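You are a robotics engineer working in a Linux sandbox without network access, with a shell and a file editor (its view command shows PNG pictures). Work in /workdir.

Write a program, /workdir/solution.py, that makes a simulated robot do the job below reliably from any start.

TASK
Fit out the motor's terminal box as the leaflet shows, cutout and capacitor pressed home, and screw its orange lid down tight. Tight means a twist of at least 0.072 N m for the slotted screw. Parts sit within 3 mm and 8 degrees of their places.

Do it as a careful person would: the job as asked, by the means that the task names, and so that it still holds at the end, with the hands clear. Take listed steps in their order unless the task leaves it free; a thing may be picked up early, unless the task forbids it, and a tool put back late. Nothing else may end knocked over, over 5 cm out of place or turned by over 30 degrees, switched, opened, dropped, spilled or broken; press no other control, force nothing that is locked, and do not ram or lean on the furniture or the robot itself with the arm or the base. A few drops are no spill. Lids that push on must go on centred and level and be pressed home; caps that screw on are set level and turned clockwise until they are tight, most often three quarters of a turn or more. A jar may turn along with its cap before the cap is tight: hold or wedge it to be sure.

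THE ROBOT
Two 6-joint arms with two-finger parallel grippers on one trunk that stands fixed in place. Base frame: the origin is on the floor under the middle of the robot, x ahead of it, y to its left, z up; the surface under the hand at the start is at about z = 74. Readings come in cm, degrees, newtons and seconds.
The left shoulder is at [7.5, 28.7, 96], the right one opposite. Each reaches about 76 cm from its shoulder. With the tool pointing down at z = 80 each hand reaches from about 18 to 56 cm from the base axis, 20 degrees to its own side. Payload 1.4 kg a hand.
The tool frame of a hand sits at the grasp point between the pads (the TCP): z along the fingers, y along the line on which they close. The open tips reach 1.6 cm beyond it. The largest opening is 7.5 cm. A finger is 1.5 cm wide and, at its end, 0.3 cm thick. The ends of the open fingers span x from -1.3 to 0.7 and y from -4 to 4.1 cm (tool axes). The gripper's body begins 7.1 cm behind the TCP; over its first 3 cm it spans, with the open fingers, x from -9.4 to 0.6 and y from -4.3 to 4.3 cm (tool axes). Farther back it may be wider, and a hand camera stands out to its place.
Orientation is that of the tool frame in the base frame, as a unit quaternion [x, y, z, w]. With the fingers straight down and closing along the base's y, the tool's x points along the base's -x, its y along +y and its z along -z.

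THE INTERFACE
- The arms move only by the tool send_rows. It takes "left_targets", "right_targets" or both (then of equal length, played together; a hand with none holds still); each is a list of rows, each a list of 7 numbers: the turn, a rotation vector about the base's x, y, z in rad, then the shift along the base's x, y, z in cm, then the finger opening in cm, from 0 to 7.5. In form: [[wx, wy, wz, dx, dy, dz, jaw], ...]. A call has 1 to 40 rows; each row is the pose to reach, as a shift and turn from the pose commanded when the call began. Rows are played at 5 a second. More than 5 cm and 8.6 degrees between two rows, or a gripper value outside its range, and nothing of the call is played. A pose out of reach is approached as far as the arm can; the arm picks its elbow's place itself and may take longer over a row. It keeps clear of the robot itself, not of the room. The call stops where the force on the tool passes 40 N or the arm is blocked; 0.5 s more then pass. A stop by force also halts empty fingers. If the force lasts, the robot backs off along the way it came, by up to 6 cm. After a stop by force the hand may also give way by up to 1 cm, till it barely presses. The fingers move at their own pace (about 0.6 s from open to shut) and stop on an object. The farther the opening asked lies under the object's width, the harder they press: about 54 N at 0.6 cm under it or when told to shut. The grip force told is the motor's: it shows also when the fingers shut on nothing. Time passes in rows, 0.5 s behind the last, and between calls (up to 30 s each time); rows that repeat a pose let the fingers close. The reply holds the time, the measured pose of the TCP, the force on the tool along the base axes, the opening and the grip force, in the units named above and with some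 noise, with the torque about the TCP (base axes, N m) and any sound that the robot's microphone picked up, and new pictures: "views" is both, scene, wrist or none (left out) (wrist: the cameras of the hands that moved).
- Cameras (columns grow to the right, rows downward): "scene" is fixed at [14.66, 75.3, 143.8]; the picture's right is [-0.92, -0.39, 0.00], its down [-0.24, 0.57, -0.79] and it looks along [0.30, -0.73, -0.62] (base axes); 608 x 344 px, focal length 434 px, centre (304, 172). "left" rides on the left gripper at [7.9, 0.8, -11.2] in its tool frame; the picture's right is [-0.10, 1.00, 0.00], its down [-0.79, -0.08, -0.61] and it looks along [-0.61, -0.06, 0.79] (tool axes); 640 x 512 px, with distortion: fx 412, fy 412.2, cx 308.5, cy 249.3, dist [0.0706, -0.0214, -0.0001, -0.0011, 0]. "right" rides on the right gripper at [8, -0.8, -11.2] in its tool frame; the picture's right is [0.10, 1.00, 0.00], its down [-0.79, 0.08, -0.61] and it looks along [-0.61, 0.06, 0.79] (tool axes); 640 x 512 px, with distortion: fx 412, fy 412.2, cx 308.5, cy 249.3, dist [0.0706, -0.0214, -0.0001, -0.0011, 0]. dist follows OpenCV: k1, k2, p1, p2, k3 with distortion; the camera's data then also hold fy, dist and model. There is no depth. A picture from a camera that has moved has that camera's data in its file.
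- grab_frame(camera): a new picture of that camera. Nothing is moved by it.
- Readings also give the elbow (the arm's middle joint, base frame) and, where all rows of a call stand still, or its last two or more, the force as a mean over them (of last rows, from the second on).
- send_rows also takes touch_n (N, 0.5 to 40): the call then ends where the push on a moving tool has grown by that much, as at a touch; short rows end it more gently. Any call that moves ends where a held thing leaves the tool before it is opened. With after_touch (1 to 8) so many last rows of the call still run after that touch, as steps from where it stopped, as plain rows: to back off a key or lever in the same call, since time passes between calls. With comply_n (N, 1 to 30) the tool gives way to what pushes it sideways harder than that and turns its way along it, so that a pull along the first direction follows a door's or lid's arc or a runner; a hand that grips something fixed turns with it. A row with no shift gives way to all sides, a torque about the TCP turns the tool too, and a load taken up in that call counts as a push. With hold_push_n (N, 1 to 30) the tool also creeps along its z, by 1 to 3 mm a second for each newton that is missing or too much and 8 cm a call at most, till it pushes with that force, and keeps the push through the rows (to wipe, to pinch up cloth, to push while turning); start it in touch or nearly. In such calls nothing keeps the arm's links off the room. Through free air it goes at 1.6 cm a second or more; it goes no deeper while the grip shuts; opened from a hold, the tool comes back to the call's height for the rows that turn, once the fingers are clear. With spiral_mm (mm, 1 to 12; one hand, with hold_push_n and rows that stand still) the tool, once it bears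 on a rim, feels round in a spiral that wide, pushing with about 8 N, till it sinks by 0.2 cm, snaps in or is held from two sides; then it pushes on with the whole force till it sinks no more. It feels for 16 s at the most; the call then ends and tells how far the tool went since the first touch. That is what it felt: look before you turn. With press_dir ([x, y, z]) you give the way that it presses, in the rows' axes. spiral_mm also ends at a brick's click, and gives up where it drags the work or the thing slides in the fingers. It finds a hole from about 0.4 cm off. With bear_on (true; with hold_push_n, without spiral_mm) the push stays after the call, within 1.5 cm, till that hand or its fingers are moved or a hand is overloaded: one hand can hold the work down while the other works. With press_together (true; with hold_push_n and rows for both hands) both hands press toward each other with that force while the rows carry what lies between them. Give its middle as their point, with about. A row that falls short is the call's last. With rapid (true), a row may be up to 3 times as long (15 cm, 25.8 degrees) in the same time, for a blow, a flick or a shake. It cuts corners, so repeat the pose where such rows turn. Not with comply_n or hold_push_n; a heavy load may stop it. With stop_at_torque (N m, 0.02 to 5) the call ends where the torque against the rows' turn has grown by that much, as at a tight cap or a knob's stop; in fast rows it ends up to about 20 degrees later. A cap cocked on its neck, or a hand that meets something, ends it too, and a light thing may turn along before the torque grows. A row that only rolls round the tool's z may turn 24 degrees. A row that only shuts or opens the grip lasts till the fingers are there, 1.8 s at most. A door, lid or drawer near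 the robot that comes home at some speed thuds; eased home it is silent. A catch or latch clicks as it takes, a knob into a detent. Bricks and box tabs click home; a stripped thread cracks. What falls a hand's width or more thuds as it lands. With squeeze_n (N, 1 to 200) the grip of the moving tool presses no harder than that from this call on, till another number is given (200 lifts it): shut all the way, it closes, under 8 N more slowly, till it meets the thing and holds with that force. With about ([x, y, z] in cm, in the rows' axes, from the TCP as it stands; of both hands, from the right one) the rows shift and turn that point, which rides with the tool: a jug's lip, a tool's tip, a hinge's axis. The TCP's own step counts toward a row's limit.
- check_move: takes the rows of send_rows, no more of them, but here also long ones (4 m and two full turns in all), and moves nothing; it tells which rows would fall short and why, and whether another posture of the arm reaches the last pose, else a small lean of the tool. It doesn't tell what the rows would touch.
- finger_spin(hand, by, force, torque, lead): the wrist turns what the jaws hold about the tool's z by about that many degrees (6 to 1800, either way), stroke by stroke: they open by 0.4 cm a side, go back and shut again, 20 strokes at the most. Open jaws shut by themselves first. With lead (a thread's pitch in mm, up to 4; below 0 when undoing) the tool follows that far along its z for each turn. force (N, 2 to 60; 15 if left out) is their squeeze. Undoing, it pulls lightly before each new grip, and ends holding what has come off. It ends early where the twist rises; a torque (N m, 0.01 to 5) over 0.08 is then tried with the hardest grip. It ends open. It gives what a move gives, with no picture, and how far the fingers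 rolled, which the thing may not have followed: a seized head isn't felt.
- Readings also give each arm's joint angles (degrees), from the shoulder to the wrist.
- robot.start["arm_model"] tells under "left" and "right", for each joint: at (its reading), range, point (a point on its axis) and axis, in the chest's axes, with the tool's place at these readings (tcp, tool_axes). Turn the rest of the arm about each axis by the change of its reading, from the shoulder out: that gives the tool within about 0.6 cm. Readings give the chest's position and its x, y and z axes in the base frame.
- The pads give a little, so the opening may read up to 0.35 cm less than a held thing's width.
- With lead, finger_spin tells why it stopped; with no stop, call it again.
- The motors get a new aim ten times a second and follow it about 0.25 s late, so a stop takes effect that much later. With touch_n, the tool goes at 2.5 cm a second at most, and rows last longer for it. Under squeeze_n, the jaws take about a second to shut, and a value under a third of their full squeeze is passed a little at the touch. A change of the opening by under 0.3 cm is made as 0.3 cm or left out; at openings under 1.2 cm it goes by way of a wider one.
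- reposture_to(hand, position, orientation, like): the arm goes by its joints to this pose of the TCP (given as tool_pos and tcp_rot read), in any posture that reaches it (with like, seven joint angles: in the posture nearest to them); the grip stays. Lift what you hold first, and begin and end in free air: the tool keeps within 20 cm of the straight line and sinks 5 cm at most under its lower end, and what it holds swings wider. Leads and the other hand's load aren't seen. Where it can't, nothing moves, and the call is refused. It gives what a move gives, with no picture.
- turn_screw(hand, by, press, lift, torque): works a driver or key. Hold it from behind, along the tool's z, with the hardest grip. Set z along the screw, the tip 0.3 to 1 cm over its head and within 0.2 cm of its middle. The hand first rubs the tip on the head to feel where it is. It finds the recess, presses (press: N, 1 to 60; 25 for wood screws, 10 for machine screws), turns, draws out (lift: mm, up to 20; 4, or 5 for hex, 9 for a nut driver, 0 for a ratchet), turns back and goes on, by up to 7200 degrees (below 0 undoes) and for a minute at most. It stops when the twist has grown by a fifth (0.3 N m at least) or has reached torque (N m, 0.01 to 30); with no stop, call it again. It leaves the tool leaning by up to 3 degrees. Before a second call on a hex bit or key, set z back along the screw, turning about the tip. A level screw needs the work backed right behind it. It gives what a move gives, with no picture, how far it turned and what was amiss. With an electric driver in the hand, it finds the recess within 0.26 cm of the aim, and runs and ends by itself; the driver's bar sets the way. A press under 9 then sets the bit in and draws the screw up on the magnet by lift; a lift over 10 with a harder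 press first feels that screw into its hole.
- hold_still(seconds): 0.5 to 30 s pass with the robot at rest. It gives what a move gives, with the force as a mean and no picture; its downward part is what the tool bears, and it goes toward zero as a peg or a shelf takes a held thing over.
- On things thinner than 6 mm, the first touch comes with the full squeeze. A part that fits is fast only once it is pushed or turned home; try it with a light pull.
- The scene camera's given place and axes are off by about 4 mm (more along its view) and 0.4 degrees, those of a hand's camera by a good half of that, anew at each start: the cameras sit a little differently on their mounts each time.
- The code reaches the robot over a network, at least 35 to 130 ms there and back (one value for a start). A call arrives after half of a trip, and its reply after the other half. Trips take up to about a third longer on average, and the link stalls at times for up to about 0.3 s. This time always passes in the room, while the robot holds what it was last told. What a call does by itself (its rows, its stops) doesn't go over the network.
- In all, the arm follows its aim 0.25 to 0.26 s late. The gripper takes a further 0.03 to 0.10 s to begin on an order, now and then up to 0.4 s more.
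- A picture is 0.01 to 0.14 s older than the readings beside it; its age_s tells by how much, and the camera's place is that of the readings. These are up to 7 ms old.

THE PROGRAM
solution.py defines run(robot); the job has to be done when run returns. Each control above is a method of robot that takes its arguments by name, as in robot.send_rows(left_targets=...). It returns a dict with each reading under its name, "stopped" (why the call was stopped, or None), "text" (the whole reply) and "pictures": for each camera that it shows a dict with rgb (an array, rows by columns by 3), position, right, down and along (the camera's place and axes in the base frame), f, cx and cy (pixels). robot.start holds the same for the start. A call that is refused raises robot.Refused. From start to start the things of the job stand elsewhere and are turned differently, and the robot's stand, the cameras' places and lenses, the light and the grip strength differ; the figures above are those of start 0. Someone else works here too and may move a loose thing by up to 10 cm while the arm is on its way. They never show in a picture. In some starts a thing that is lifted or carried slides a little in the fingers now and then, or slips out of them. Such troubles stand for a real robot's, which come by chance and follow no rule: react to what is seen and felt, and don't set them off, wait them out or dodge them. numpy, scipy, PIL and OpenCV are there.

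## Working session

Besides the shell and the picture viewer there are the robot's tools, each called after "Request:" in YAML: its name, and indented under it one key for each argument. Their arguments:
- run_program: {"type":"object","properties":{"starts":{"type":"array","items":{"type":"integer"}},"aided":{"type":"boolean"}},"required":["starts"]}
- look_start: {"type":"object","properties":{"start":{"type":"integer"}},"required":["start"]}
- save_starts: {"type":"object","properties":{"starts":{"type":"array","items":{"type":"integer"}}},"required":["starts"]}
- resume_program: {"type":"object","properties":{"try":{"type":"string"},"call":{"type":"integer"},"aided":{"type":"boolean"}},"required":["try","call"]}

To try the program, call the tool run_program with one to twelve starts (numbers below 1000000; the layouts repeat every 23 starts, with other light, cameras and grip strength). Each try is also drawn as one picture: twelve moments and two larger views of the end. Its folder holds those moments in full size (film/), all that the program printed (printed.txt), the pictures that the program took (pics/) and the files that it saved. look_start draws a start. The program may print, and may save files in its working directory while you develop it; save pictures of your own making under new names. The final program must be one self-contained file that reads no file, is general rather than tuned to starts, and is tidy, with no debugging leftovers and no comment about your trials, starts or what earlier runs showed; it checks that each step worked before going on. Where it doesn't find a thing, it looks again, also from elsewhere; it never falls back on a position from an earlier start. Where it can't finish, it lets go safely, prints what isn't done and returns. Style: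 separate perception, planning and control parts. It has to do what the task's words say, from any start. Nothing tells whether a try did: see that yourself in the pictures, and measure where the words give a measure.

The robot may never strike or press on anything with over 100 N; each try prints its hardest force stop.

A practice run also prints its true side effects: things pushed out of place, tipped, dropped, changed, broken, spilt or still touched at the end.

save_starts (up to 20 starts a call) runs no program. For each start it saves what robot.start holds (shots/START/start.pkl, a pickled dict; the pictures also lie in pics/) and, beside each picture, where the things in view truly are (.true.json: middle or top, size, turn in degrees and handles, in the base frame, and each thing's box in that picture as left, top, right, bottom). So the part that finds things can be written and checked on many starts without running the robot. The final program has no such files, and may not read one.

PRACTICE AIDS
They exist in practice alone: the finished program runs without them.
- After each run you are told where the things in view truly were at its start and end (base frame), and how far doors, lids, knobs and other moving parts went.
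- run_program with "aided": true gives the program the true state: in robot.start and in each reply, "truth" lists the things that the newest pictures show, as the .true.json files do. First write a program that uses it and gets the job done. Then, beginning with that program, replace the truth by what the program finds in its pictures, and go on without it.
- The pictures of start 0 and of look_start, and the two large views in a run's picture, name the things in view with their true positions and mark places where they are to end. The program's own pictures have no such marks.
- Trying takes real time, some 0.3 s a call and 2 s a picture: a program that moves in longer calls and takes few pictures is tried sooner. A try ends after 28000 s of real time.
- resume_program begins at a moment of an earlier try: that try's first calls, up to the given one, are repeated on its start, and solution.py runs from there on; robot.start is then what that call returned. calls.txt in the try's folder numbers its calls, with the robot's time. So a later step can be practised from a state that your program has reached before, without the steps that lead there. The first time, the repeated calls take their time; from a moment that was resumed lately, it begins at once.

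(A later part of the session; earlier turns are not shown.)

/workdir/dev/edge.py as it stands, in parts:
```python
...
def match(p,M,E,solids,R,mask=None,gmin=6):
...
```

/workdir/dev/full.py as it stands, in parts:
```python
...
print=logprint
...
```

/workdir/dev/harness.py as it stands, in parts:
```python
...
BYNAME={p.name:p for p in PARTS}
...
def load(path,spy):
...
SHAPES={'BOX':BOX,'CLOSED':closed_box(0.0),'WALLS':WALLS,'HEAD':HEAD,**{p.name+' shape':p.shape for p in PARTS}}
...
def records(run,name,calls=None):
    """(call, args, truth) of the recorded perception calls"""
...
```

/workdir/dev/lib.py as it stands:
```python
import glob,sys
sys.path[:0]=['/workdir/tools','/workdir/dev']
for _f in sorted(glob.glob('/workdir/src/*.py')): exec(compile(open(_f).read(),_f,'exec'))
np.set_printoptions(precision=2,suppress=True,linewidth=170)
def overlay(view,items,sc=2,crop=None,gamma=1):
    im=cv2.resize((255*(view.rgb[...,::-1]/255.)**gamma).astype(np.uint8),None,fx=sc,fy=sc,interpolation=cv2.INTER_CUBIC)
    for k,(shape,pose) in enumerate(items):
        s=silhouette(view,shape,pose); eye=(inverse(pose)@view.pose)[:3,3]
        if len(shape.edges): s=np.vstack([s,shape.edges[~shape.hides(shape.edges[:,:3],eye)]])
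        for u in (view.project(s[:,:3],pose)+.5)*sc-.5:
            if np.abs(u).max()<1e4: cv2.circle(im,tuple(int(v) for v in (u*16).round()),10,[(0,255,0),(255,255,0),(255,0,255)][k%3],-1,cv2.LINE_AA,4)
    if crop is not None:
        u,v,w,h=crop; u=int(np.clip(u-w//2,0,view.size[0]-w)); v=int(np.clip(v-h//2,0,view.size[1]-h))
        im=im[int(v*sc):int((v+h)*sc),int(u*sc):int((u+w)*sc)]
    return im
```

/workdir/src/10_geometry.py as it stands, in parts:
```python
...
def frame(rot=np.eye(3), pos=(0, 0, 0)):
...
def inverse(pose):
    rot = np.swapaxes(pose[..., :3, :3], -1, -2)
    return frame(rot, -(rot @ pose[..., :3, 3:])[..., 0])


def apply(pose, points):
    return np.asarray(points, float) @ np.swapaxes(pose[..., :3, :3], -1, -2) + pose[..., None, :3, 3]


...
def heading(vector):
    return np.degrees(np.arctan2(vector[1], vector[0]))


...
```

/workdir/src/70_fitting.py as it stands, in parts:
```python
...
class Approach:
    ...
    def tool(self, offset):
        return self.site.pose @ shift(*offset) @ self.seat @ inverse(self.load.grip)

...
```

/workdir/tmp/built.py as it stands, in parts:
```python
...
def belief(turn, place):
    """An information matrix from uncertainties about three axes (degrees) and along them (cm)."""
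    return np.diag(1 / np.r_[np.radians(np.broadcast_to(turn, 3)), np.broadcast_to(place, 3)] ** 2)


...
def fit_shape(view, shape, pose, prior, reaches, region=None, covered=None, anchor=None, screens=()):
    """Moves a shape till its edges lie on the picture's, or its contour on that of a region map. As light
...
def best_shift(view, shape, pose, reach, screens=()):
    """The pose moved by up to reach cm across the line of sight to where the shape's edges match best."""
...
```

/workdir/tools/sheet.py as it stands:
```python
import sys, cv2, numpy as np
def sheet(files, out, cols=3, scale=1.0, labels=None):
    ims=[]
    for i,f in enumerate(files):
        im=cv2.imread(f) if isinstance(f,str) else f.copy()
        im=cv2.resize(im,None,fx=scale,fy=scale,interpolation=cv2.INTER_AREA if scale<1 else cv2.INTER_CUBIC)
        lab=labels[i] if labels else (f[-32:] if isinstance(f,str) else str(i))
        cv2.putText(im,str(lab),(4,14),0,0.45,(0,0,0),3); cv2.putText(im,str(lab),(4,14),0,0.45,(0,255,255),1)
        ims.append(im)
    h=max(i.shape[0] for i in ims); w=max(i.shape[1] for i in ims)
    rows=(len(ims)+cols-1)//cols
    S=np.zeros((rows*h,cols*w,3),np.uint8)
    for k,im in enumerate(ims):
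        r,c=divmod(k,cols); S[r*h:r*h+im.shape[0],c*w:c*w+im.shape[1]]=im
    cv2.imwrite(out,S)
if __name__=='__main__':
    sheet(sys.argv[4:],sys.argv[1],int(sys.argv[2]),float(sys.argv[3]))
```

```bash
cd /workdir; sed -n 250,694p src/40_planning.py
```

```text
    for rank, (axis, width, centres) in enumerate(part.holds):
        across = unit(np.cross(axis, X if axis[1] else Y))
        for side in (axis, -axis):
            turns = np.array([np.cross(side, across), side, across]).T @ ry(np.arange(0, 360, 5))
            for off_centre, centre in enumerate(centres):
                for shallow, (x, z) in enumerate(part.pads):
                    tools.append(frame(turns, centre - turns @ (x, 0, z)))
                    widths += [width] * len(turns)
                    costs += [0.3 * rank + 0.4 * shallow + 0.6 * (off_centre > 0)] * len(turns)
    return Grasps(np.vstack(tools), np.array(widths), np.array(costs))


def lean_of(tools):
    return np.degrees(np.arccos(np.clip(-tools[..., 2, 2], -1, 1)))


def lean_cost(tools):
    """Upright tools are preferred, and those whose camera looks down on the work."""
    lean = lean_of(tools)
    sight = np.degrees(np.arccos(np.clip(0.5 * tools[..., 2, 0] - 0.866 * tools[..., 2, 2], -1, 1)))
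    return np.where(lean < 66, (lean / 40) ** 2 + (sight / 65) ** 4, np.inf)


class Station:
    """A pose at which a part is taken or left, with the jaws' spare opening, the height to come from, how near
    the fingertips may come to things, the tool's lean beyond which the part is hard to keep hold of, and the
    station at which the part comes to rest once it is let go."""

    def __init__(self, pose, spare, rise, touch=0.1, steepest=90):
        self.pose, self.spare, self.rise, self.touch, self.steepest = pose, spare, rise, touch, steepest
        self.settles = self

    def rough_costs(self, space, grasps):
        tools = self.pose @ grasps.tool
        cost = lean_cost(tools) + 0.8 * np.maximum(lean_of(tools) - self.steepest, 0)
        open_ = np.flatnonzero(np.isfinite(cost))
        cost[open_] += space.strain(space.arm.solve(tools[open_]))
        if DECK.distance(self.pose[None, :3, 3])[0] < 16:
            cameras = (shift(z=self.rise) @ tools @ CAMERA_MOUNT[space.name])[:, :3, 3]
            for share in np.linspace(0.2, 0.9, 8):
                cost[DECK.distance(cameras + share * (self.pose[:3, 3] - cameras)) < 0.6] = np.inf
        return cost

    def costs(self, space, grasps, wanted):
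        """The cost of each wanted grasp here, with the straight way up from it."""
        cost = np.where(wanted, self.rough_costs(space, grasps), np.inf)
        for width in np.unique(grasps.width):
            opening = min(width + self.spare, FULL_OPENING)
            for height, weight in ((0, 1.0), (self.rise, 0.3), (self.rise / 3, 0.0)):
                open_ = np.flatnonzero(np.isfinite(cost) & (grasps.width == width))
                more = space.work_cost(shift(z=height) @ self.pose @ grasps.tool[open_], opening, self.touch)
                cost[open_] += np.where(np.isfinite(more), weight * np.minimum(more, 99), np.inf)
        return cost


def on_bench(part, pose):
    return Station(pose, BENCH_SPARE, BENCH_RISE, -0.05 if part is SCREW else 0.15)


def bench_stops(part, rests, space, clutter, box, count=4):
    """Stations at free places of the bench, in every direction that fits: some that are easy to reach for each
    arm, and some for both. A part that has to be turned over may also be let go while it still leans."""
    steps, core = np.arange(-38, 39), min(part.radius, part.high[0] + 1.0)
    places = np.array([(x, y, 0) for x in steps for y in steps]) + (*box[:2, 3], TABLE_Z + 0.5)
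    places = places[clutter.bare_around(places, max(int(core), 4))]
    room = space.distance(places, 20) - core
    left, right = (np.abs(np.linalg.norm((places - base)[:, :2], axis=1) - 36) for base in ARM_BASE.values())
    merit = np.where(room > 1.0, 3 * np.sqrt(room.clip(0, 10)), -np.inf) - 0.8 * np.maximum(9 - clutter.inland(places), 0)
    ways = [(rest, twin) for rest in rests for twin in ((0, 180) if part.yaw_range(rest) > 180 and rest else (0,))]
    poses, body = [], carried_balls(part, np.eye(4))[:, :3]
    for effort in [np.maximum(left, right), left, right] * count:
        if np.isfinite(merit).any():
            place = places[np.argmax(merit - 0.3 * effort)]
            merit[np.linalg.norm(places - place, axis=1) < 6] = -np.inf
            poses += [part.resting(rest, place, yaw) @ frame(rz(twin)) for yaw in range(0, 360, 30) for rest, twin in ways]
    stops = [on_bench(part, pose) for pose in poses if space.distance(apply(pose, body), 3).min() > 1.3]
    turned_over = any(0 < rest < len(FLAT_RESTS) for rest in rests)
    for flat, tip in zip(stops * turned_over, itertools.cycle((ry(13), rx(13), ry(-13), rx(-13), ry(13)))):
        tipped = flat.pose @ frame(tip)
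        if np.abs(flat.pose[2, :3]).max() > 0.99:
            stops.append(on_bench(part, shift(z=TABLE_Z - apply(tipped, part.shape.points)[:, 2].min()) @ tipped))
            stops[-1].settles = flat
    return stops


class Move:
    """One pick and place: by which hand, with which grasp, and whereto. The jaws come with the tool at a pose in
    the part's frame; if that is askew, they turn the part as they shut and it ends with another grip. A move with
    a stroke doesn't grip at all, but rakes the part along the bench."""

    def __init__(self, hand, tool, width, target, final, cost):
        self.hand, self.tool, self.width, self.target, self.final, self.cost = hand, tool, width, target, final, cost
        self.grip, self.opening, self.askew, self.sink = inverse(tool), min(width + BENCH_SPARE, FULL_OPENING), False, 0.0
        self.stroke = None

    def doubtful(self):
        return self.askew and self.cost > 8


def plan_moves(part, source, goals, stops, spaces, bias=0.0):
    """The cheapest chain of moves from a station to one of the goals, by way of stops on the bench if needed."""
    grasps = all_grasps(part)
    own = np.tile(grasps.cost + 4.0, len(spaces))
    everything = np.ones(len(own), bool)

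    def exact(station, wanted):
        return np.concatenate([station.costs(s, grasps, w) for s, w in zip(spaces, np.split(wanted, len(spaces)))])

    def move(column, target, final, cost):
        hand, index = divmod(column, len(grasps.cost))
        return Move(spaces[hand].name, grasps.tool[index], grasps.width[index], target, final, cost)

    take = exact(source, everything) + own + bias
    at_goals = np.array([exact(goal, everything) for goal in goals])
    leave = 2 * at_goals.min(0)
    if not (np.isfinite(take).any() and np.isfinite(leave).any()):
        return None
    column = int(np.argmin(take + leave))
    best = [move(column, goals[at_goals[:, column].argmin()], True, (take + leave)[column])]
    if best[0].cost < take.min() + leave.min() + 4.0:
        return best
    stops = stops()
    table = np.array([np.concatenate([s.rough_costs(space, grasps) for space in spaces]) for s in stops])
    checked, settled = np.zeros(len(stops), bool), np.array([stops.index(stop.settles) for stop in stops], int)
    for most in (2, 3, 4):
        while len(stops):
            held, rested = [take], []
            for _ in range(most - 1):
                rested.append((held[-1] + table).min(1))
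                held.append((rested[-1][:, None] + table[settled]).min(0) + own)
            column = int(np.argmin(held[-1] + leave))
            cost = (held[-1] + leave)[column]
            if not cost < best[0].cost:
                break
            moves, used = [move(column, goals[at_goals[:, column].argmin()], True, cost)], []
            for before, at_stop in zip(held[-2::-1], rested[::-1]):
                used.append(int(np.argmin(at_stop + table[settled, column])))
                column = int(np.argmin(before + table[used[-1]]))
                moves.insert(0, move(column, stops[used[-1]], False, cost))
            used += list(settled[used])
            if checked[used].all():
                best = moves
                break
            for row in set(used):
                if not checked[row]:
                    table[row], checked[row] = exact(stops[row], np.isfinite(table[row])), True
        if np.isfinite(best[0].cost):
            return best
    return None


def cheapest_ways(kind, ways, rng):
    """The cheapest ways of a kind and their costs, found by varying the better ones of a lot less and less."""
    ways = ways[np.isfinite(kind.poses(ways)[2])][:1500]
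    for spread in np.geomspace(0.16, 0.02, 2 * len(kind.steps) - 2 if len(ways) else 0):
        ways = ways[np.argsort(kind.costs(ways, 10))[:30]]
        varied = np.repeat(ways, 10, 0) + rng.normal(0, spread, (10 * len(ways), len(kind.steps))) * kind.steps
        ways = np.vstack([ways, np.clip(varied, *kind.bounds)])
    best = sorted(zip(kind.costs(ways, np.inf), ways), key=first)[:8] if len(ways) else []
    return [(cost, way, kind) for cost, way in best if np.isfinite(cost)]


class Pinches:
    """Ways to pinch a lying part askew. Each is a square grasp's number, the shares of the greatest tilt and yaw
    by which the tool is turned away from that, and how far the jaws push the part along the bench as they shut."""

    steps = (12, 1, 1, 2)

    def __init__(self, thing, space, width, spare):
        self.thing, self.space, self.width, self.opening = thing, space, width, min(width + spare, FULL_OPENING)
        self.crowded = Space(space.arm, space.obstacles + part_obstacles(thing.part, thing.pose))
        self.grasps = all_grasps(thing.part)
        squares, balls = thing.pose @ self.grasps.tool, hand_balls(space.name, width)
        clear = (apply(squares, balls[:, :3])[..., 2] - balls[:, 3])[:, balls[:, 2] < -7].min(1) > TABLE_Z + 0.5
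        self.level = np.flatnonzero(clear & (self.grasps.width == width) & (np.abs(squares[:, 2, 1]) < 0.3))
        self.bounds = (0, -1, -1, -1), (len(self.level) - 1, 1, 1, 1)

    def poses(self, ways):
        """The shut tool's poses with the fingertips clear of the bench, the grips that result, and their costs."""
        part, chosen, (tilt, yaw, push) = self.thing.part, self.level[ways[:, 0].astype(int)], ways[:, 1:].T
        square, most = self.thing.pose @ self.grasps.tool[chosen], (18, 28) if part is LID else (58, 50)
        facing, pivot = rz(heading(square[:, :3, 1].T)), apply(square, [Z])[:, 0]
        turn = rz(most[1] * yaw) @ facing @ ry(most[0] * tilt) @ np.swapaxes(facing, 1, 2)
        tools = frame(turn, pivot) @ frame(pos=-pivot) @ square
        lowest = apply(tools, finger_shape(self.width).points)[..., 2].min(1)
        back = frame(pos=np.outer(np.maximum(TABLE_Z - lowest, 0) / np.minimum(tools[:, 2, 2], -0.1), Z))
        tools, grips = tools @ back, inverse(self.grasps.tool[chosen] @ back)
        tools[:, :2, 3] += push[:, None] * unit(tools[:, :2, 1])
        depth = apply(grips, part.holds[0][2][:1])[:, 0, 2] * (part is not LID)
        cost = self.grasps.cost[chosen] + 5 * (tilt**2 + yaw**2 + push**2) + 8 * np.maximum(depth - 1.2, 0) + lean_cost(tools) / 2
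        return tools, grips, np.where(depth < TIP_Z + 0.1, cost + self.space.strain(self.space.arm.solve(tools)), np.inf)

    def sinks(self, tools):
        return (self.opening - self.width) / 2 * np.abs(tools[..., 2, 1])

    def costs(self, ways, penalty):
        tools, _, cost = self.poses(ways)
        low, high = (frame(pos=np.outer(self.sinks(tools) + z, Z)) @ tools for z in (0.3, BENCH_RISE))
        cost += sum(self.crowded.work_cost(raised, self.opening, 0.25, penalty) for raised in (low, high)) / 2
        cost[~self.space.in_view(high, self.thing.pose[:3, 3] + Z / 2)] += penalty
        return cost + self.space.work_cost(tools, self.width, -0.05, penalty) + self.opening - self.width

    def best(self, rng):
        return cheapest_ways(self, rng.uniform(*self.bounds, (25000, 4)) * (1, 1, 1, 0.3), rng) if len(self.level) else []


def plan_fetch(thing, stops, spaces, rng):
    """A move that brings a part which cannot be gripped squarely to a better place on the bench; or None."""
    stops = [on_bench(thing.part, shift(z=0.3) @ s.pose) for s in stops if np.linalg.norm((s.pose - thing.pose)[:2, 3]) > 5]
    widths = np.unique(all_grasps(thing.part).width)
    kinds = [Pinches(thing, *choice) for choice in itertools.product(spaces, widths, (1.6, 2.6))]
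    options = [option for kind in kinds for option in kind.best(rng)]
    for anyhow, (cost, way, kind) in itertools.product((False, True), sorted(options, key=first)[:16]):
        (tool,), (grip,), _ = kind.poses(way[None])
        choices = [any_way_up(stop, thing.part, grip, kind.width) for stop in stops] if anyhow else stops
        stop, sink = easiest_stop(choices, kind.space, grip, kind.width), kind.sinks(tool)
        if stop:
            move = Move(kind.space.name, inverse(thing.pose) @ shift(z=sink) @ tool, kind.width, stop, False, cost)
            move.grip, move.opening, move.askew, move.sink = grip, kind.opening, True, sink
            return move
    return None


class Rakes:
    """Ways to rake a part along the bench with the shut fingertips. Each is the number of one of the given shifts,
    the tool's turn (about the vertical, down from it and about itself), its height as a share of the greatest, the
    gap to the part that it starts with, and the share of the shift that it makes."""

    steps = (6, 50, 40, 60, 2, 2, 2)

    def __init__(self, thing, space, shifts, efforts):
        self.space, self.shifts, self.efforts = space, np.array(shifts), np.array(efforts)
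        self.body, self.centre = apply(thing.pose, thing.part.shape.points) - thing.pose[:3, 3], thing.pose[:3, 3]
        self.top = min(self.centre[2] + self.body[:, 2].max() - TABLE_Z, 3.0)
        depths = np.arange(TIP_Z, -2.5, -0.15)
        back, front, thick = (np.interp(-depths, -FINGER[:, 0], FINGER[:, k]) for k in (1, 2, 3))
        self.outline = np.vstack([np.c_[x, side * thick, depths] for x in (back, front) for side in (-1, 1)])
        self.bounds = (0, -200, 0, -200, 0, 0, 0.4), (len(shifts) - 0.01, 200, 72, 200, 1, 0.8, 1)

    def poses(self, ways):
        """The tool's poses just behind the part, the shifts from there on, and their costs."""
        chosen, (around, lean, roll, height, gap, share) = ways[:, 0].astype(int), ways[:, 1:].T
        tools, ahead = frame(rz(around) @ ry(lean) @ rz(roll) @ DOWN), unit(self.shifts[chosen])
        tools[:, 2, 3] = height * (self.top - 0.1) - apply(tools, finger_shape(0).points)[..., 2].min(1)
        fingers = apply(tools, self.outline)
        lead = np.where(fingers[..., 2] < self.top, np.einsum("npi,ni->np", fingers, ahead), -99)
        touching = lead > lead.max(1, keepdims=True) - 0.4
        contact = np.einsum("npi,np->ni", fingers, touching / touching.sum(1, keepdims=True))
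        behind = gap - (ahead @ self.body.T).min(1) + lead.max(1) - np.sum(contact * ahead, 1)
        tools[:, :3, 3] += (self.centre - contact - behind[:, None] * ahead) * (1, 1, 0) + TABLE_Z * Z
        broadside = np.abs(np.sum(unit(tools[:, :2, 1]) * ahead[:, :2], 1))
        cost = self.efforts[chosen] + contact[:, 2] + 2 * height + 3 * (3 - gap - broadside - share) + (lean / 55) ** 2
        cost += self.space.strain(self.space.arm.solve(tools))
        return tools, share[:, None] * self.shifts[chosen] + gap[:, None] * ahead, cost

    def costs(self, ways, penalty):
        tools, shifts, cost = self.poses(ways)
        for share, height in ((0, RAKE_RISE), (0, 0.3), (0.5, 0.3), (1, 0.3)):
            cost += 1.5 * self.space.work_cost(frame(pos=share * shifts + height * Z) @ tools, 0, 0.1, penalty)
        return cost


def grip_chance(thing, place, spaces):
    """For which share of the turns that it may get a part can be gripped squarely at a place."""
    stations = [on_bench(thing.part, thing.part.resting(thing.rest, place, yaw)) for yaw in range(0, 360, 52)]
    return np.mean([any(np.isfinite(s.costs(space, all_grasps(thing.part), True)).any() for space in spaces) for s in stations])


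def plan_rake(thing, spaces, clutter, rng):
    """A move that rakes a part towards a free place at which it is easier to grip; or None."""
    here, body = thing.pose[:3, 3], apply(thing.pose, carried_balls(thing.part, np.eye(4))[:, :3]) + 0.3 * Z
    room, inland = spaces[0].distance(body, 2).min(), clutter.inland(here)
    shifts, efforts = [], []
    for ahead in rz(np.arange(0, 360, 20)) @ X:
        options = []
        for length in range(1, 14):
            if spaces[0].distance(body + length * ahead, 2).min() < min(room, 1.0) - 0.2:
                break
            if length % 3 == 1 and length > 1 and clutter.inland(here + length * ahead) >= min(inland, thing.part.radius + 4):
                options.append((0.3 * length + 8 * (1 - grip_chance(thing, here + length * ahead, spaces)), length))
        if options and min(options)[0] < 8.5:
            efforts.append(min(options)[0])
            shifts.append(min(options)[1] * ahead)
    kinds = [Rakes(thing, space, shifts, efforts) for space in spaces if shifts]
    options = [option for kind in kinds for option in cheapest_ways(kind, rng.uniform(*kind.bounds, (15000, 7)), rng)]
    if not options:
        return None
    cost, way, kind = min(options, key=first)
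    (tool,), (stroke,), _ = kind.poses(way[None])
    move = Move(kind.space.name, inverse(thing.pose) @ tool, 0.0, None, False, cost)
    move.opening, move.stroke = 0.0, stroke
    return move


def easiest_stop(stops, space, grip, width):
    """The station at which a part that is held like this is best set down, upright if possible; or None."""
    grasp = Grasps(inverse(grip)[None], np.array([width]), [0])
    costs = [stop.costs(space, grasp, True)[0] + 3 * (stop.pose[2, 2] < 0.9) for stop in stops]
    return stops[int(np.argmin(costs))] if np.isfinite(costs).any() else None


def any_way_up(stop, part, grip, width):
    """A station near a stop at which an upright tool brings a part down to the bench, however it is held."""
    tool = frame(rz(heading((stop.pose @ inverse(grip))[:3, 1]) - 90) @ DOWN, stop.pose[:3, 3])
    lowest = apply(tool, np.vstack([apply(grip, part.shape.points), finger_shape(width).points]))[:, 2].min()
    return Station(shift(z=TABLE_Z + 0.2 - lowest) @ tool @ grip, 0.5, stop.rise, -0.2)


def viewpoints(space, target, distances, rng, steepest, judge=None, count=5000, keep=300):
    """Postures from which the hand's camera has a free view of a point, each with a cost; judge may add to
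    the costs of the camera's poses."""
    slant, around, spin = steepest * np.sqrt(rng.random(count)), *rng.uniform(0, 360, (2, count))
    camera = rz(around) @ ry(180 - slant) @ rz(spin)
    sight = camera @ unit(Z - 0.27 * Y)
    distance = rng.uniform(*distances, count)
    eyes = target - sight * distance[:, None]
    postures = space.arm.solve(frame(camera, eyes) @ inverse(CAMERA_MOUNT[space.name]))
    cost = space.strain(postures) + (np.degrees(np.arccos(-sight[:, 2])) / steepest) ** 2 + distance / distances[1]
    cost += judge(frame(camera, eyes)) if judge else 0
    keep = np.argsort(cost)[: min(keep, np.isfinite(cost).sum())]
    if not len(keep):
        return postures[:0], cost[:0]
    postures, cost, eyes = postures[keep], cost[keep], eyes[keep]
    way = target + (eyes - target)[:, None] * np.linspace(0.2, 1, 12)[:, None]
    in_sight = space.distance(way.reshape(-1, 3), 2).reshape(len(eyes), -1).min(1) > 1.2
    good = in_sight & (space.clearance(postures, hand_balls(space.name, FULL_OPENING)) > 2.5)
    return postures[good], cost[good]


def spread_out(postures, cost, count, used=()):
    """Some of the postures, as unlike each other and the used ones as can be had cheaply."""
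    chosen = list(used)
    for _ in range(min(count, len(postures))):
        apart = np.linalg.norm(postures[:, None] - np.array(chosen), axis=2).min(1) if chosen else 0
        chosen.append(postures[np.argmax(apart - 0.25 * cost)])
    return chosen[len(used) :]


def tour(postures, start):
    left = list(postures)
    while left:
        start = left.pop(int(np.argmin(np.linalg.norm((np.array(left) - start) * JOINT_REACH, axis=1))))
        yield start


def in_sight(view, camera, points, box):
    """Which points on the bench a camera with this view's lens would show clearly."""
    local, eye = apply(inverse(camera), points), camera[:3, 3]
    distance = np.linalg.norm(local, axis=1)
    clear = (local[:, 2] > 1) & (distance < 55) & (eye[2] - points[:, 2] > 0.55 * distance)
    clear &= view.sees(view.lens(local), 20)
    into_box = inverse(box)
    clear[clear] = ~PLATFORM.hides(points[clear], eye, -1.5)
    clear[clear] = ~MOTOR.hides(apply(into_box, points[clear]), apply(into_box, [eye])[0], -1.5)
    return clear


def plan_sweep(spaces, lenses, views, points, box, rng, times=2, most=16):
    """Postures for each arm from which, together with the views so far, the points are all seen often enough."""
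    wanted = np.full(len(points), times) - sum(in_sight(view, view.pose, points, box).astype(int) for view in views)
    options = []
    for space in spaces:
        postures = np.radians(rng.uniform((-110, -45, 40, 0, -50, -110), (110, 55, 130, 85, 50, 110), (2500, 6)))
        postures = postures[space.strain(postures) < 1]
        postures = postures[space.clearance(postures, hand_balls(space.name, FULL_OPENING)) > 2.5][:350]
        cameras = space.arm.forward(postures) @ CAMERA_MOUNT[space.name]
        options += [(space.name, q, in_sight(lenses[space.name], c, points, box)) for q, c in zip(postures, cameras)]
    chosen = {space.name: [] for space in spaces}
    for _ in range(most):
        gains = np.array([seen for _, _, seen in options]) @ np.maximum(wanted, 0) ** 2
        if gains.max() < 6:
            break
        name, posture, seen = options.pop(int(gains.argmax()))
        chosen[name].append(posture)
        wanted = wanted - seen
    return chosen


def fingertips(tilt):
    """The pose of a leaning tool whose fingertips rest on the origin, with their pads' lowest part above it."""
    rot = DOWN @ ry(tilt)
    corners = np.array([(x, 0, z) for z, *edges, _ in FINGER[:2] for x in edges]) @ rot.T
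    along = np.interp(tilt, (-45, -20, -8, 0, 8, 20, 43), (0.57, 0.4, 0.2, 0, -0.3, -0.5, -0.8))
    pad = rot @ (along, 0, np.interp(tilt, (20, 43), (TIP_Z, 1.2)))
    return frame(rot, (-pad[0], 0, -corners[:, 2].min()))


def plan_press(spaces, top, newtons, opening, yaws):
    """The arm and the tool's pose for pressing on a pose's origin; None if there is none. At a yaw of zero the
    fingers close along the pose's y."""
    tools = top @ np.array([frame(rz(yaw)) @ fingertips(tilt) for yaw in yaws for tilt in range(-40, 31, 5)])
    point, options = top[:3, 3], []
    for space in spaces:
        postures = space.arm.solve(tools)
        give = space.arm.give(postures, point, newtons)
        cost = lean_cost(tools) + space.strain(postures + give) + 3 * np.linalg.norm(give, axis=1)
        for height in (0.3, 3.0):
            cost += space.work_cost(shift(z=height) @ tools, opening)
        options.append((cost.min(), space.name, tools[cost.argmin()]))
    cost, name, tool = min(options, key=first)
    return (name, tool) if np.isfinite(cost) else None


def plan_strokes(spaces, hole):
    """The arm and the tool's poses for the longest clockwise turn of a screw's head; None if it is too short."""
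    yaws, options = np.arange(720, 0, -5), [(10, None)]
    for space in spaces:
        for tilt in range(-70, 46, 5):
            tools = frame(rz(yaws), hole) @ fingertips(tilt)
            cost = sum(space.work_cost(shift(z=z) @ tools[:72], STROKE_OPENING, 0.1) for z in (0.3, STROKE_LIFT))
            smooth = np.abs(np.diff(space.arm.solve(tools), axis=0, prepend=0)).max(1) < 0.3
            runs, count = ndimage.label(np.tile(np.isfinite(cost), 2) & smooth)
            for run in (np.flatnonzero(runs == k + 1)[:40] for k in range(count)):
                merit = 5 * (len(run) - 1) / (1 + 0.02 * cost[run % 72].mean() + 0.1 * (tilt > 0) + 0.03 * max(-45 - tilt, 0))
                options.append((merit, (space.name, tools[run])))
    return max(options, key=first)[1]


class Doubt:
    """Guesses at how far a held part truly is from where the pictures put it, which is least sure along the line
    of sight. Each touch-down that is stopped makes some of them less likely."""

    def __init__(self, sight, spread, rng, count=4000):
        self.errors = spread * (rng.normal(0, 0.04, (count, 3)) + 0.11 * rng.standard_t(3, (count, 1)) * sight)
        self.weights = np.full(count, 1 / count)

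    def stopped_at(self, offset, ledges):
        truly = offset + self.errors
        aside = np.linalg.norm(truly[:, :2], axis=1)
        chance = 0.004 + 0.08 * ((truly[:, 2] < max(ledges)) & (aside < 0.2))
        for height, (inner, outer) in ledges.items():
            over = (0.15 + ramp(aside - inner, -0.045, 0.045)) * (1 - ramp(aside - outer, 0, 0.1))
            chance += over * np.exp(-0.5 * ((truly[:, 2] - height) / 0.06) ** 2)
        self.weights *= chance
        self.weights /= self.weights.sum()

    def chance_below(self, height, level):
        return self.weights @ (height + self.errors[:, 2] < level)

    def aim(self, rng):
        """The seeming offset at which the part most likely is right over its seat."""
        tried = self.errors[rng.choice(len(self.errors), 150, p=self.weights)]
        near = np.exp(-np.sum((tried[:, None, :2] - self.errors[:, :2]) ** 2, 2) / (2 * 0.06**2)) * self.weights
        best = near[near.sum(1).argmax()]
        return -best @ self.errors / best.sum()
```

```bash
cd /workdir; ls runs/074_start111 | grep "^5[123]"; python tools/sheet.py tmp/a.png 3 0.85 runs/074_start111/{520,522,524,526,532,534}_*.jpg; cat tmp/reg.txt
```

```text
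510_held.jpg
514_slotted.jpg
516_slotted.jpg
518_slotted.jpg
520_slotted.jpg
522_slotted.jpg
524_slotted.jpg
526_slotted.jpg
528_slotted.jpg
530_slotted.jpg
532_slotted.jpg
534_slotted.jpg
539_seated.jpg
94 8 9 gone [] new [('lid', [53.0, 33.0], 0.82)] bare 4327 4671 lid [0.82]
98 9 9 gone [] new [] bare 4654 4636 lid [1.03]
99 9 9 gone [] new [] bare 4760 4768 lid [1.06]
97 9 9 gone [] new [] bare 4650 4650 lid [0.96]
96 9 9 gone [] new [] bare 4830 4823 lid [1.06]
```

View /workdir/tmp/a.png

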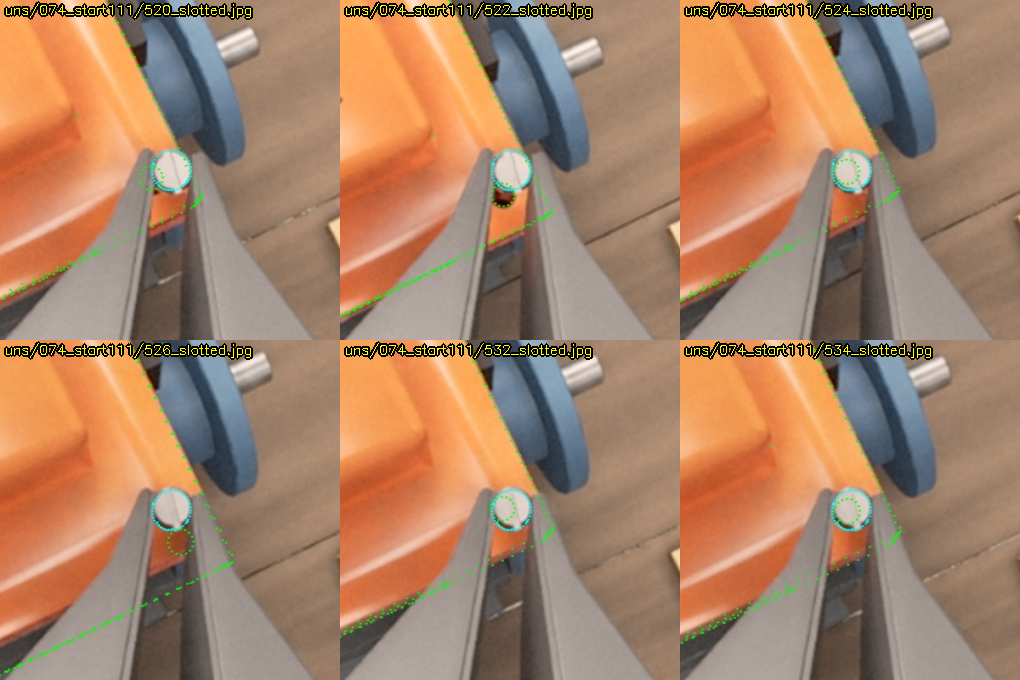

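```bash
cd /workdir; cat dev/tracer.py 2>/dev/null | head -5; grep -n "record" dev/full.py | head; sed -n '/^def fit_shape/,/^def redness/p' src/30_vision.py; sed -n '/^class Fit/,/^def /p' src/30_vision.py
```

```text
from harness import *
import traceback
def tw(P): t=twist(P); return np.r_[np.degrees(t[:3]),t[3:]]
def lean(P): return int(np.degrees(np.arccos(-P[2,2]))*(1 if P[2,0]>0 else -1))
KEY={BLOCK:'block',CUTOUT:'cutout',CAPACITOR:'capac',GROMMET:'grommet',LID:'lid',SCREW:'slotted'}
46:REC=open('records.pkl','wb')
47:def record(name):
53:for _n in ('find_at_fingertips','lid_on_box','find_seated','head_height','find_again','fit_held'): record(_n)
def fit_shape(view, shape, pose, prior, reaches, region=None, covered=None, anchor=None, screens=()):
    """Moves a shape till its edges lie on the picture's, or its contour on that of a region map. As light
    spills over a contour, this may lie a fraction of a pixel too far in or out all round."""
    anchor = pose if anchor is None else anchor
    image = view.image if region is None else region
    result = Fit(pose)
    for reach in reaches:
        samples, contour = visible_edges(view, shape, pose, region is None, screens)
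        pixels, normals = pixels_and_normals(view, samples, pose)
        usable = view.sees(pixels)
        if covered is not None:
            usable &= ~view.lookup(covered, pixels)
        if usable.sum() < 8:
            return Fit(pose)
        points, contour, pixels, normals = samples[usable, :3], contour[usable], pixels[usable], normals[usable]
        offset, strength = find_edges(image, pixels, normals, reach)
        found, scale = pixels + offset[:, None] * normals, max(0.5, reach / 4)
        for _ in range(4):
            now = view.project(points, pose)
            miss = np.sum((found - now) * normals, 1)
            nudged = [view.project(points, pose @ from_twist(step)) for step in 1e-3 * np.eye(6)]
            slope = np.stack([np.sum((n - now) * normals, 1) for n in nudged], 1) * 1e3
            weight = (strength > 5) * np.minimum(strength / 15, 1) / (1 + (miss / scale) ** 2) / (2 * scale) ** 2
            spill = weight * contour / np.sqrt(weight @ contour + 1 / 0.25**2)
            information = slope.T @ (slope * weight[:, None]) - np.outer(spill @ slope, spill @ slope)
            pull = slope.T @ (weight * miss - spill * (spill @ miss)) - prior @ twist(inverse(anchor) @ pose)
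            pose = pose @ from_twist(np.linalg.solve(information + prior, pull))
        good = (strength > 5) & (np.abs(miss) < 2 * scale)
        result = Fit(pose, information, good.mean(), int(good.sum()))
    return result


def redness(view):
class Fit:
    """A shape's pose, with what the picture told about it (an information matrix in the shape's axes)."""

    def __init__(self, pose, information=np.zeros((6, 6)), share=0.0, count=0):
        self.pose, self.information, self.share, self.count = pose, information, share, count


def belief(turn, place):
```

```bash
cd /workdir; cat > dev/t24.py <<'E'
import re,glob,numpy as np
rows=[]
for p in sorted(glob.glob('/workdir/runs/0[67]*/log.txt')):
    run=p.split('/')[-2]
    if int(run[:3])<66: continue
    seq=[];insc=False
    def flush():
        global seq
        if len(seq)>=4:
            E=np.array([s[2] for s in seq]); m=np.median(E,0)
            for s in seq: rows.append((run,s[0],s[1],np.linalg.norm(s[2]-m),m))
        seq=[]
    for l in open(p):
        if '===== ' in l: flush(); insc='set screw' in l
        if 'picked' in l: flush()
        m=re.match(r'\s*(\d+) aim .* off \[([^]]*)\] site ([\d.]+) part .*\(([^)]*)\)',l)
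        if m and insc:
            off=np.array(m[2].split(),float); t=np.array(m[4].split(','),float)[:3]
            seat=np.sign(t[:2])*(4.3,5.5); tr=np.r_[t[:2]-seat,t[2]+.15]
            if np.abs(tr[:2]).max()<2: seq.append((int(m[1]),float(m[3]),off-tr))
    flush()
sh=np.array([r[2] for r in rows]); d=np.array([r[3] for r in rows])
print(len(rows))
for a,b in ((0,.7),(.7,.75),(.75,.8),(.8,.85),(.85,.9),(.9,1.1)):
    k=(sh>=a)&(sh<b); print(a,k.sum(),np.round(np.percentile(d[k],[50,90,99]),2) if k.any() else '')
for r in sorted(rows,key=lambda r:-r[3])[:40]: print(r[0],r[1],r[2],round(r[3],2),r[4].round(2))
E
python dev/t24.py
```

```text
2923
0 78 [0.09 0.62 1.38]
0.7 151 [0.09 0.55 1.04]
0.75 486 [0.08 0.26 1.48]
0.8 691 [0.09 0.61 1.75]
0.85 651 [0.13 0.86 2.62]
0.9 866 [0.12 0.97 1.62]
066_start65 2416 0.86 3.0 [-0.06  0.07  0.05]
066_start65 2013 0.82 2.92 [-0.03  0.09  0.04]
066_start65 1561 0.85 2.85 [-0.03  0.1   0.04]
066_start65 2293 0.9 2.83 [-0.05  0.09  0.02]
066_start65 2555 0.87 2.82 [-0.02  0.12  0.06]
066_start65 2158 0.89 2.8 [-0.05  0.1   0.01]
066_start65 2686 0.89 2.76 [0.01 0.11 0.02]
066_start65 972 0.88 2.66 [-0.01  0.1   0.05]
066_start65 1407 0.85 2.65 [-0.01  0.13  0.03]
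067_start67 528 0.88 2.59 [-0.08  0.21  0.07]
066_start65 1137 0.88 2.56 [-0.02  0.08  0.06]
066_start52 573 0.93 2.49 [ 0.04 -0.03  0.33]
066_start50 399 0.93 2.42 [-0.06 -0.15  0.18]
066_start58 426 0.84 2.15 [ 0.   -0.04  0.55]
066_start58 571 0.77 2.15 [0.01 0.03 0.64]
066_start65 2418 0.85 2.14 [-0.06  0.07  0.05]
067_start66 437 0.87 2.05 [ 0.03 -0.06  0.7 ]
066_start65 1867 0.85 2.05 [-0.    0.08  0.05]
066_start65 2688 0.86 2.05 [0.01 0.11 0.02]
066_start65 2557 0.82 2.01 [-0.02  0.12  0.06]
066_start65 2160 0.85 1.99 [-0.05  0.1   0.01]
066_start65 2295 0.82 1.98 [-0.05  0.09  0.02]
066_start65 2015 0.86 1.96 [-0.03  0.09  0.04]
066_start65 2424 0.86 1.95 [-0.06  0.07  0.05]
066_start56 1500 0.82 1.93 [-0.28  0.23  2.05]
066_start56 1496 0.75 1.93 [-0.28  0.23  2.05]
066_start65 1740 0.85 1.9 [-0.06  0.1   0.04]
067_start67 532 0.91 1.89 [-0.08  0.21  0.07]
066_start65 2700 0.85 1.86 [0.01 0.11 0.02]
066_start65 2694 0.88 1.85 [0.01 0.11 0.02]
067_start57 598 1.0 1.84 [1.09 0.32 1.06]
066_start65 2468 0.83 1.84 [-0.06  0.07  0.05]
066_start56 1502 0.85 1.84 [-0.28  0.23  2.05]
066_start56 1504 0.85 1.82 [-0.28  0.23  2.05]
066_start56 1506 0.85 1.8 [-0.28  0.23  2.05]
066_start56 1494 0.8 1.8 [-0.28  0.23  2.05]
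066_start65 2621 0.88 1.79 [-0.02  0.12  0.06]
066_start65 2220 0.86 1.77 [-0.05  0.1   0.01]
066_start58 758 0.95 1.76 [ 0.06 -0.04  0.98]
066_start65 2597 0.82 1.75 [-0.02  0.12  0.06]
```

```bash
cd /workdir; sed -n 40,60p dev/full.py; cat > dev/t25.py <<'E'
from harness import *
out=[]
for run in sorted(os.path.basename(os.path.dirname(p)) for p in glob.glob('/workdir/runs/07[04]*/records.pkl')):
    seq=[]
    class U(pickle.Unpickler):
        def persistent_load(s,i): return BYNAME[i[1]] if i[0]=='part' else SHAPES[i[1]] if i[0]=='shape' else i[1]
    with open(f'/workdir/runs/{run}/records.pkl','rb') as f:
        while True:
            try: k,n,blob=pickle.load(f)
            except EOFError: break
            if k!='fit_held': continue
            args,truth=U(io.BytesIO(blob)).load()
            if len(args)>3 and len(args[3]):
                tip=(args[0]['tool']@args[2])[:3,3]
                if seq and (n-seq[-1][0]>16 or args[1] is not seq[-1][1]): out.append((run,seq)); seq=[]
                seq.append((n,args[1],args[3][-1][1],tip))
    if seq: out.append((run,seq))
res=[]
for run,seq in out:
    if len(seq)<3 or seq[0][1] is LID: continue
    p=apply(inverse(seq[-1][2]),[seq[-1][3]])
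    P=np.array([apply(s[2],p)[0] for s in seq])
    for i in range(1,len(seq)): res.append((np.linalg.norm(P[i]-P[i-1]),run,seq[i][0],seq[i][1].name,(P[i]-P[i-1]).round(2),i))
for nm in set(r[3] for r in res):
    d=[r[0] for r in res if r[3]==nm]; print(nm,len(d),np.round(np.percentile(d,[50,75,90,97,99,100]),2))
for r in sorted(res,key=lambda r:-r[0])[:30]: print(*r[1:])
E
cd dev; python t25.py
```

```text
    print(stamp(),'head',r,truth(SCREW)); save_overlay(f'{S.spy.n}_head',v,[(HEAD,hole@shift(z=r or 0))],hole[:3,3],120,3)
after(lib,'head_height',on_head)
after(Driver,'take_hold',lambda r,d:print(f' {S.spy.n} hold',d.miss(),d.hand.opening,f'{d.site.fit.share:.2f}',end=''))
after(Driver,'stroke',lambda r,d:print(' ->',r,[(t[2],int(t[4])) for t in truth(SCREW)]))
after(lib,'plan_strokes',lambda r,*a:print(stamp(),'STROKES',r and (r[0],5*len(r[1]),lean(r[1][0]))))
after(Hand,'look',lambda v,h:setattr(v,'call',S.spy.n))
REC=open('records.pkl','wb')
def record(name):
    f=getattr(lib,name)
    def g(*a):
        b=io.BytesIO(); Light(b).dump((a,S.spy.truth)); pickle.dump((name,S.spy.n,b.getvalue()),REC); REC.flush()
        return f(*a)
    setattr(lib,name,g)
for _n in ('find_at_fingertips','lid_on_box','find_seated','head_height','find_again','fit_held'): record(_n)
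TROUBLES=[]
_init=Trouble.__init__
def tinit(s,*a):
    _init(s,*a); print(stamp(),'TROUBLE',*a); TROUBLES.append(f'{S.spy.n}:{str(a[0])[:44]}')
    if hasattr(S,'view'): cv2.imwrite(f'{S.spy.n}_trouble.jpg',S.view.rgb[...,::-1])
Trouble.__init__=tinit
def checkpoint(c,spy,name):
terminal block 87 [0.05 0.1  0.16 0.2  0.26 0.35]
capacitor 74 [0.05 0.09 0.18 0.27 0.29 0.31]
thermal cutout 162 [0.05 0.07 0.14 0.2  0.22 0.27]
screw 513 [0.07 0.11 0.19 0.3  0.65 1.13]
grommet 69 [0.08 0.15 0.19 0.25 0.29 0.31]
074_start111 666 screw [ 1.05 -0.1   0.4 ] 15
074_start111 652 screw [-0.83 -0.03  0.23] 8
074_start111 526 screw [-0.8   0.05  0.08] 6
074_start111 660 screw [-0.79  0.03  0.09] 12
074_start111 654 screw [ 0.73  0.02 -0.15] 9
074_start111 528 screw [ 0.62 -0.09  0.2 ] 7
074_start111 646 screw [-0.16 -0.1  -0.54] 5
074_start96 496 screw [-0.09  0.09 -0.44] 2
074_start95 361 screw [-0.43  0.06  0.06] 8
074_start111 648 screw [ 0.31 -0.2  -0.18] 6
074_start111 518 screw [ 0.15  0.11 -0.34] 2
074_start96 498 screw [ 0.22 -0.13  0.3 ] 3
070_start82 361 screw [ 0.08 -0.02 -0.37] 3
074_start93 113 terminal block [-0.29  0.14 -0.15] 3
070_start71 393 screw [-0.05 -0.22  0.26] 4
074_start98 321 screw [ 0.12  0.02 -0.31] 3
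070_start88 173 capacitor [0.16 0.26 0.02] 2
074_start111 392 grommet [-0.16  0.26 -0.04] 2
074_start111 664 screw [-0.15  0.26  0.04] 14
070_start82 363 screw [-0.13  0.02  0.26] 4
074_start98 480 screw [ 0.13  0.25 -0.06] 2
074_start101 214 grommet [-0.1   0.26  0.08] 2
074_start96 552 screw [ 0.13  0.25 -0.03] 2
074_start92 237 capacitor [ 0.11  0.26 -0.02] 2
074_start97 463 screw [-0.04  0.08  0.26] 8
070_start75 158 capacitor [-0.14  0.24 -0.05] 2
070_start75 123 thermal cutout [0.16 0.22 0.  ] 2
074_start96 500 screw [-0.07  0.04  0.26] 4
070_start75 649 screw [-0.15  0.22  0.04] 2
070_start80 438 screw [ 0.13  0.21 -0.09] 2
```

```bash
cd /workdir; cat > dev/t26.py <<'E'
from harness import *
from sheet import sheet
run='074_start111'; R=list(records(run,'fit_held',range(514,536)))+list(records(run,'fit_held',range(640,668)))
ims=[];prev=None
for n,(v,part,grip,screens),truth in R:
    shape,pose=screens[-1]
    if prev is not None and n-prev[0]<5:
        known=frame(rz(heading(prev[1][:3,0])),prev[1][:3,3]); sc=screens[:-1]+[(part.shape,v.tool@grip)]
        prior=belief((.25,.25,.7),.5); p=apply(inverse(pose),[(v.tool@grip)[:3,3]])
        row=[]
        for nm,s in (('known',known),('shift',best_shift(v,shape,known,1.2,sc)),('got',pose)):
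            f=fit_shape(v,shape,s,prior,(7,5,3,2,2),screens=sc); row.append(f'{nm} {f.share:.2f} {f.count} {(apply(f.pose,p)-apply(known,p))[0].round(2)}')
        print(n,*row,sep=' | ')
    prev=n,pose
    if n in (520,522,526,646,652,666): ims.append(overlay(v,[(shape,pose)],1,None,.65))
sheet(ims,'/workdir/tmp/a.png',3)
E
cd dev; python t26.py
```

```text
516 | known 0.84 214 [-0.   -0.01 -0.01] | shift 0.82 211 [ 0.04 -0.   -0.01] | got 0.81 215 [-0.02 -0.01 -0.02]
518 | known 0.75 223 [ 0.14  0.11 -0.35] | shift 0.74 204 [0.01 0.18 0.05] | got 0.77 229 [ 0.12  0.1  -0.45]
520 | known 0.74 183 [-0.01 -0.03 -0.13] | shift 0.73 180 [-0.01 -0.02 -0.13] | got 0.78 196 [-0.01 -0.04 -0.22]
522 | known 0.90 246 [-0.15  0.07  0.09] | shift 0.92 249 [-0.15  0.08  0.09] | got 0.93 251 [-0.17  0.06  0.02]
524 | known 0.74 171 [ 0.03 -0.03 -0.08] | shift 0.74 171 [ 0.03 -0.03 -0.08] | got 0.76 179 [ 0.02 -0.03 -0.16]
526 | known 0.67 143 [ 0.   -0.02 -0.04] | shift 0.67 144 [ 0.   -0.02 -0.03] | got 0.72 148 [-0.81  0.04  0.05]
528 | known 0.68 166 [-0.17 -0.1   0.03] | shift 0.81 201 [ 0.62 -0.09  0.16] | got 0.88 218 [ 0.65 -0.11  0.19]
530 | known 0.79 194 [ 0.03 -0.01  0.01] | shift 0.79 194 [ 0.03 -0.01  0.01] | got 0.91 226 [ 0.07 -0.03  0.04]
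532 | known 0.81 203 [0.04 0.02 0.08] | shift 0.81 203 [0.05 0.02 0.07] | got 0.83 208 [0.07 0.   0.1 ]
534 | known 0.83 194 [-0.02  0.02  0.01] | shift 0.83 194 [-0.02  0.02  0.01] | got 0.87 200 [0.01 0.   0.03]
642 | known 0.70 156 [ 0.04 -0.03  0.11] | shift 0.69 169 [ 0.24 -0.08 -0.19] | got 0.70 156 [ 0.05 -0.04  0.12]
644 | known 0.94 242 [-0.04  0.03 -0.09] | shift 0.93 240 [-0.04  0.03 -0.09] | got 0.95 245 [-0.06  0.02 -0.15]
646 | known 0.76 163 [-0.02 -0.02 -0.04] | shift 0.76 163 [-0.02 -0.02 -0.04] | got 0.83 191 [-0.19 -0.1  -0.64]
648 | known 0.75 164 [ 0.28 -0.19 -0.23] | shift 0.76 167 [ 0.28 -0.19 -0.22] | got 0.72 176 [ 0.25 -0.19 -0.32]
650 | known 0.70 154 [ 0.03 -0.05 -0.03] | shift 0.73 160 [ 0.04 -0.06 -0.05] | got 0.72 159 [ 0.03 -0.07 -0.12]
652 | known 0.58 126 [-0.05 -0.11  0.12] | shift 0.62 135 [-0.05 -0.11  0.12] | got 0.66 133 [-0.84 -0.04  0.21]
654 | known 0.66 145 [-0.06  0.1   0.04] | shift 0.66 147 [ 0.74  0.   -0.22] | got 0.71 160 [ 0.72  0.01 -0.24]
656 | known 0.71 159 [-0.07 -0.07 -0.06] | shift 0.71 159 [-0.07 -0.06 -0.06] | got 0.72 162 [-0.1  -0.07 -0.1 ]
658 | known 0.63 141 [ 0.04 -0.04 -0.04] | shift 0.63 141 [ 0.04 -0.04 -0.04] | got 0.74 166 [-0.   -0.03 -0.08]
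660 | known 0.67 149 [ 0.01 -0.03  0.05] | shift 0.67 149 [ 0.01 -0.03  0.05] | got 0.70 147 [-0.8   0.02  0.08]
662 | known 0.68 151 [-0.1   0.12 -0.06] | shift 0.66 163 [0.71 0.13 0.12] | got 0.67 149 [-0.11  0.12 -0.07]
664 | known 0.71 164 [-0.15  0.26  0.01] | shift 0.61 159 [0.62 0.26 0.14] | got 0.72 166 [-0.16  0.26  0.  ]
666 | known 0.62 154 [-0.   -0.12  0.14] | shift 0.68 177 [ 0.8  -0.16  0.13] | got 0.67 165 [ 1.04 -0.1   0.38]
```

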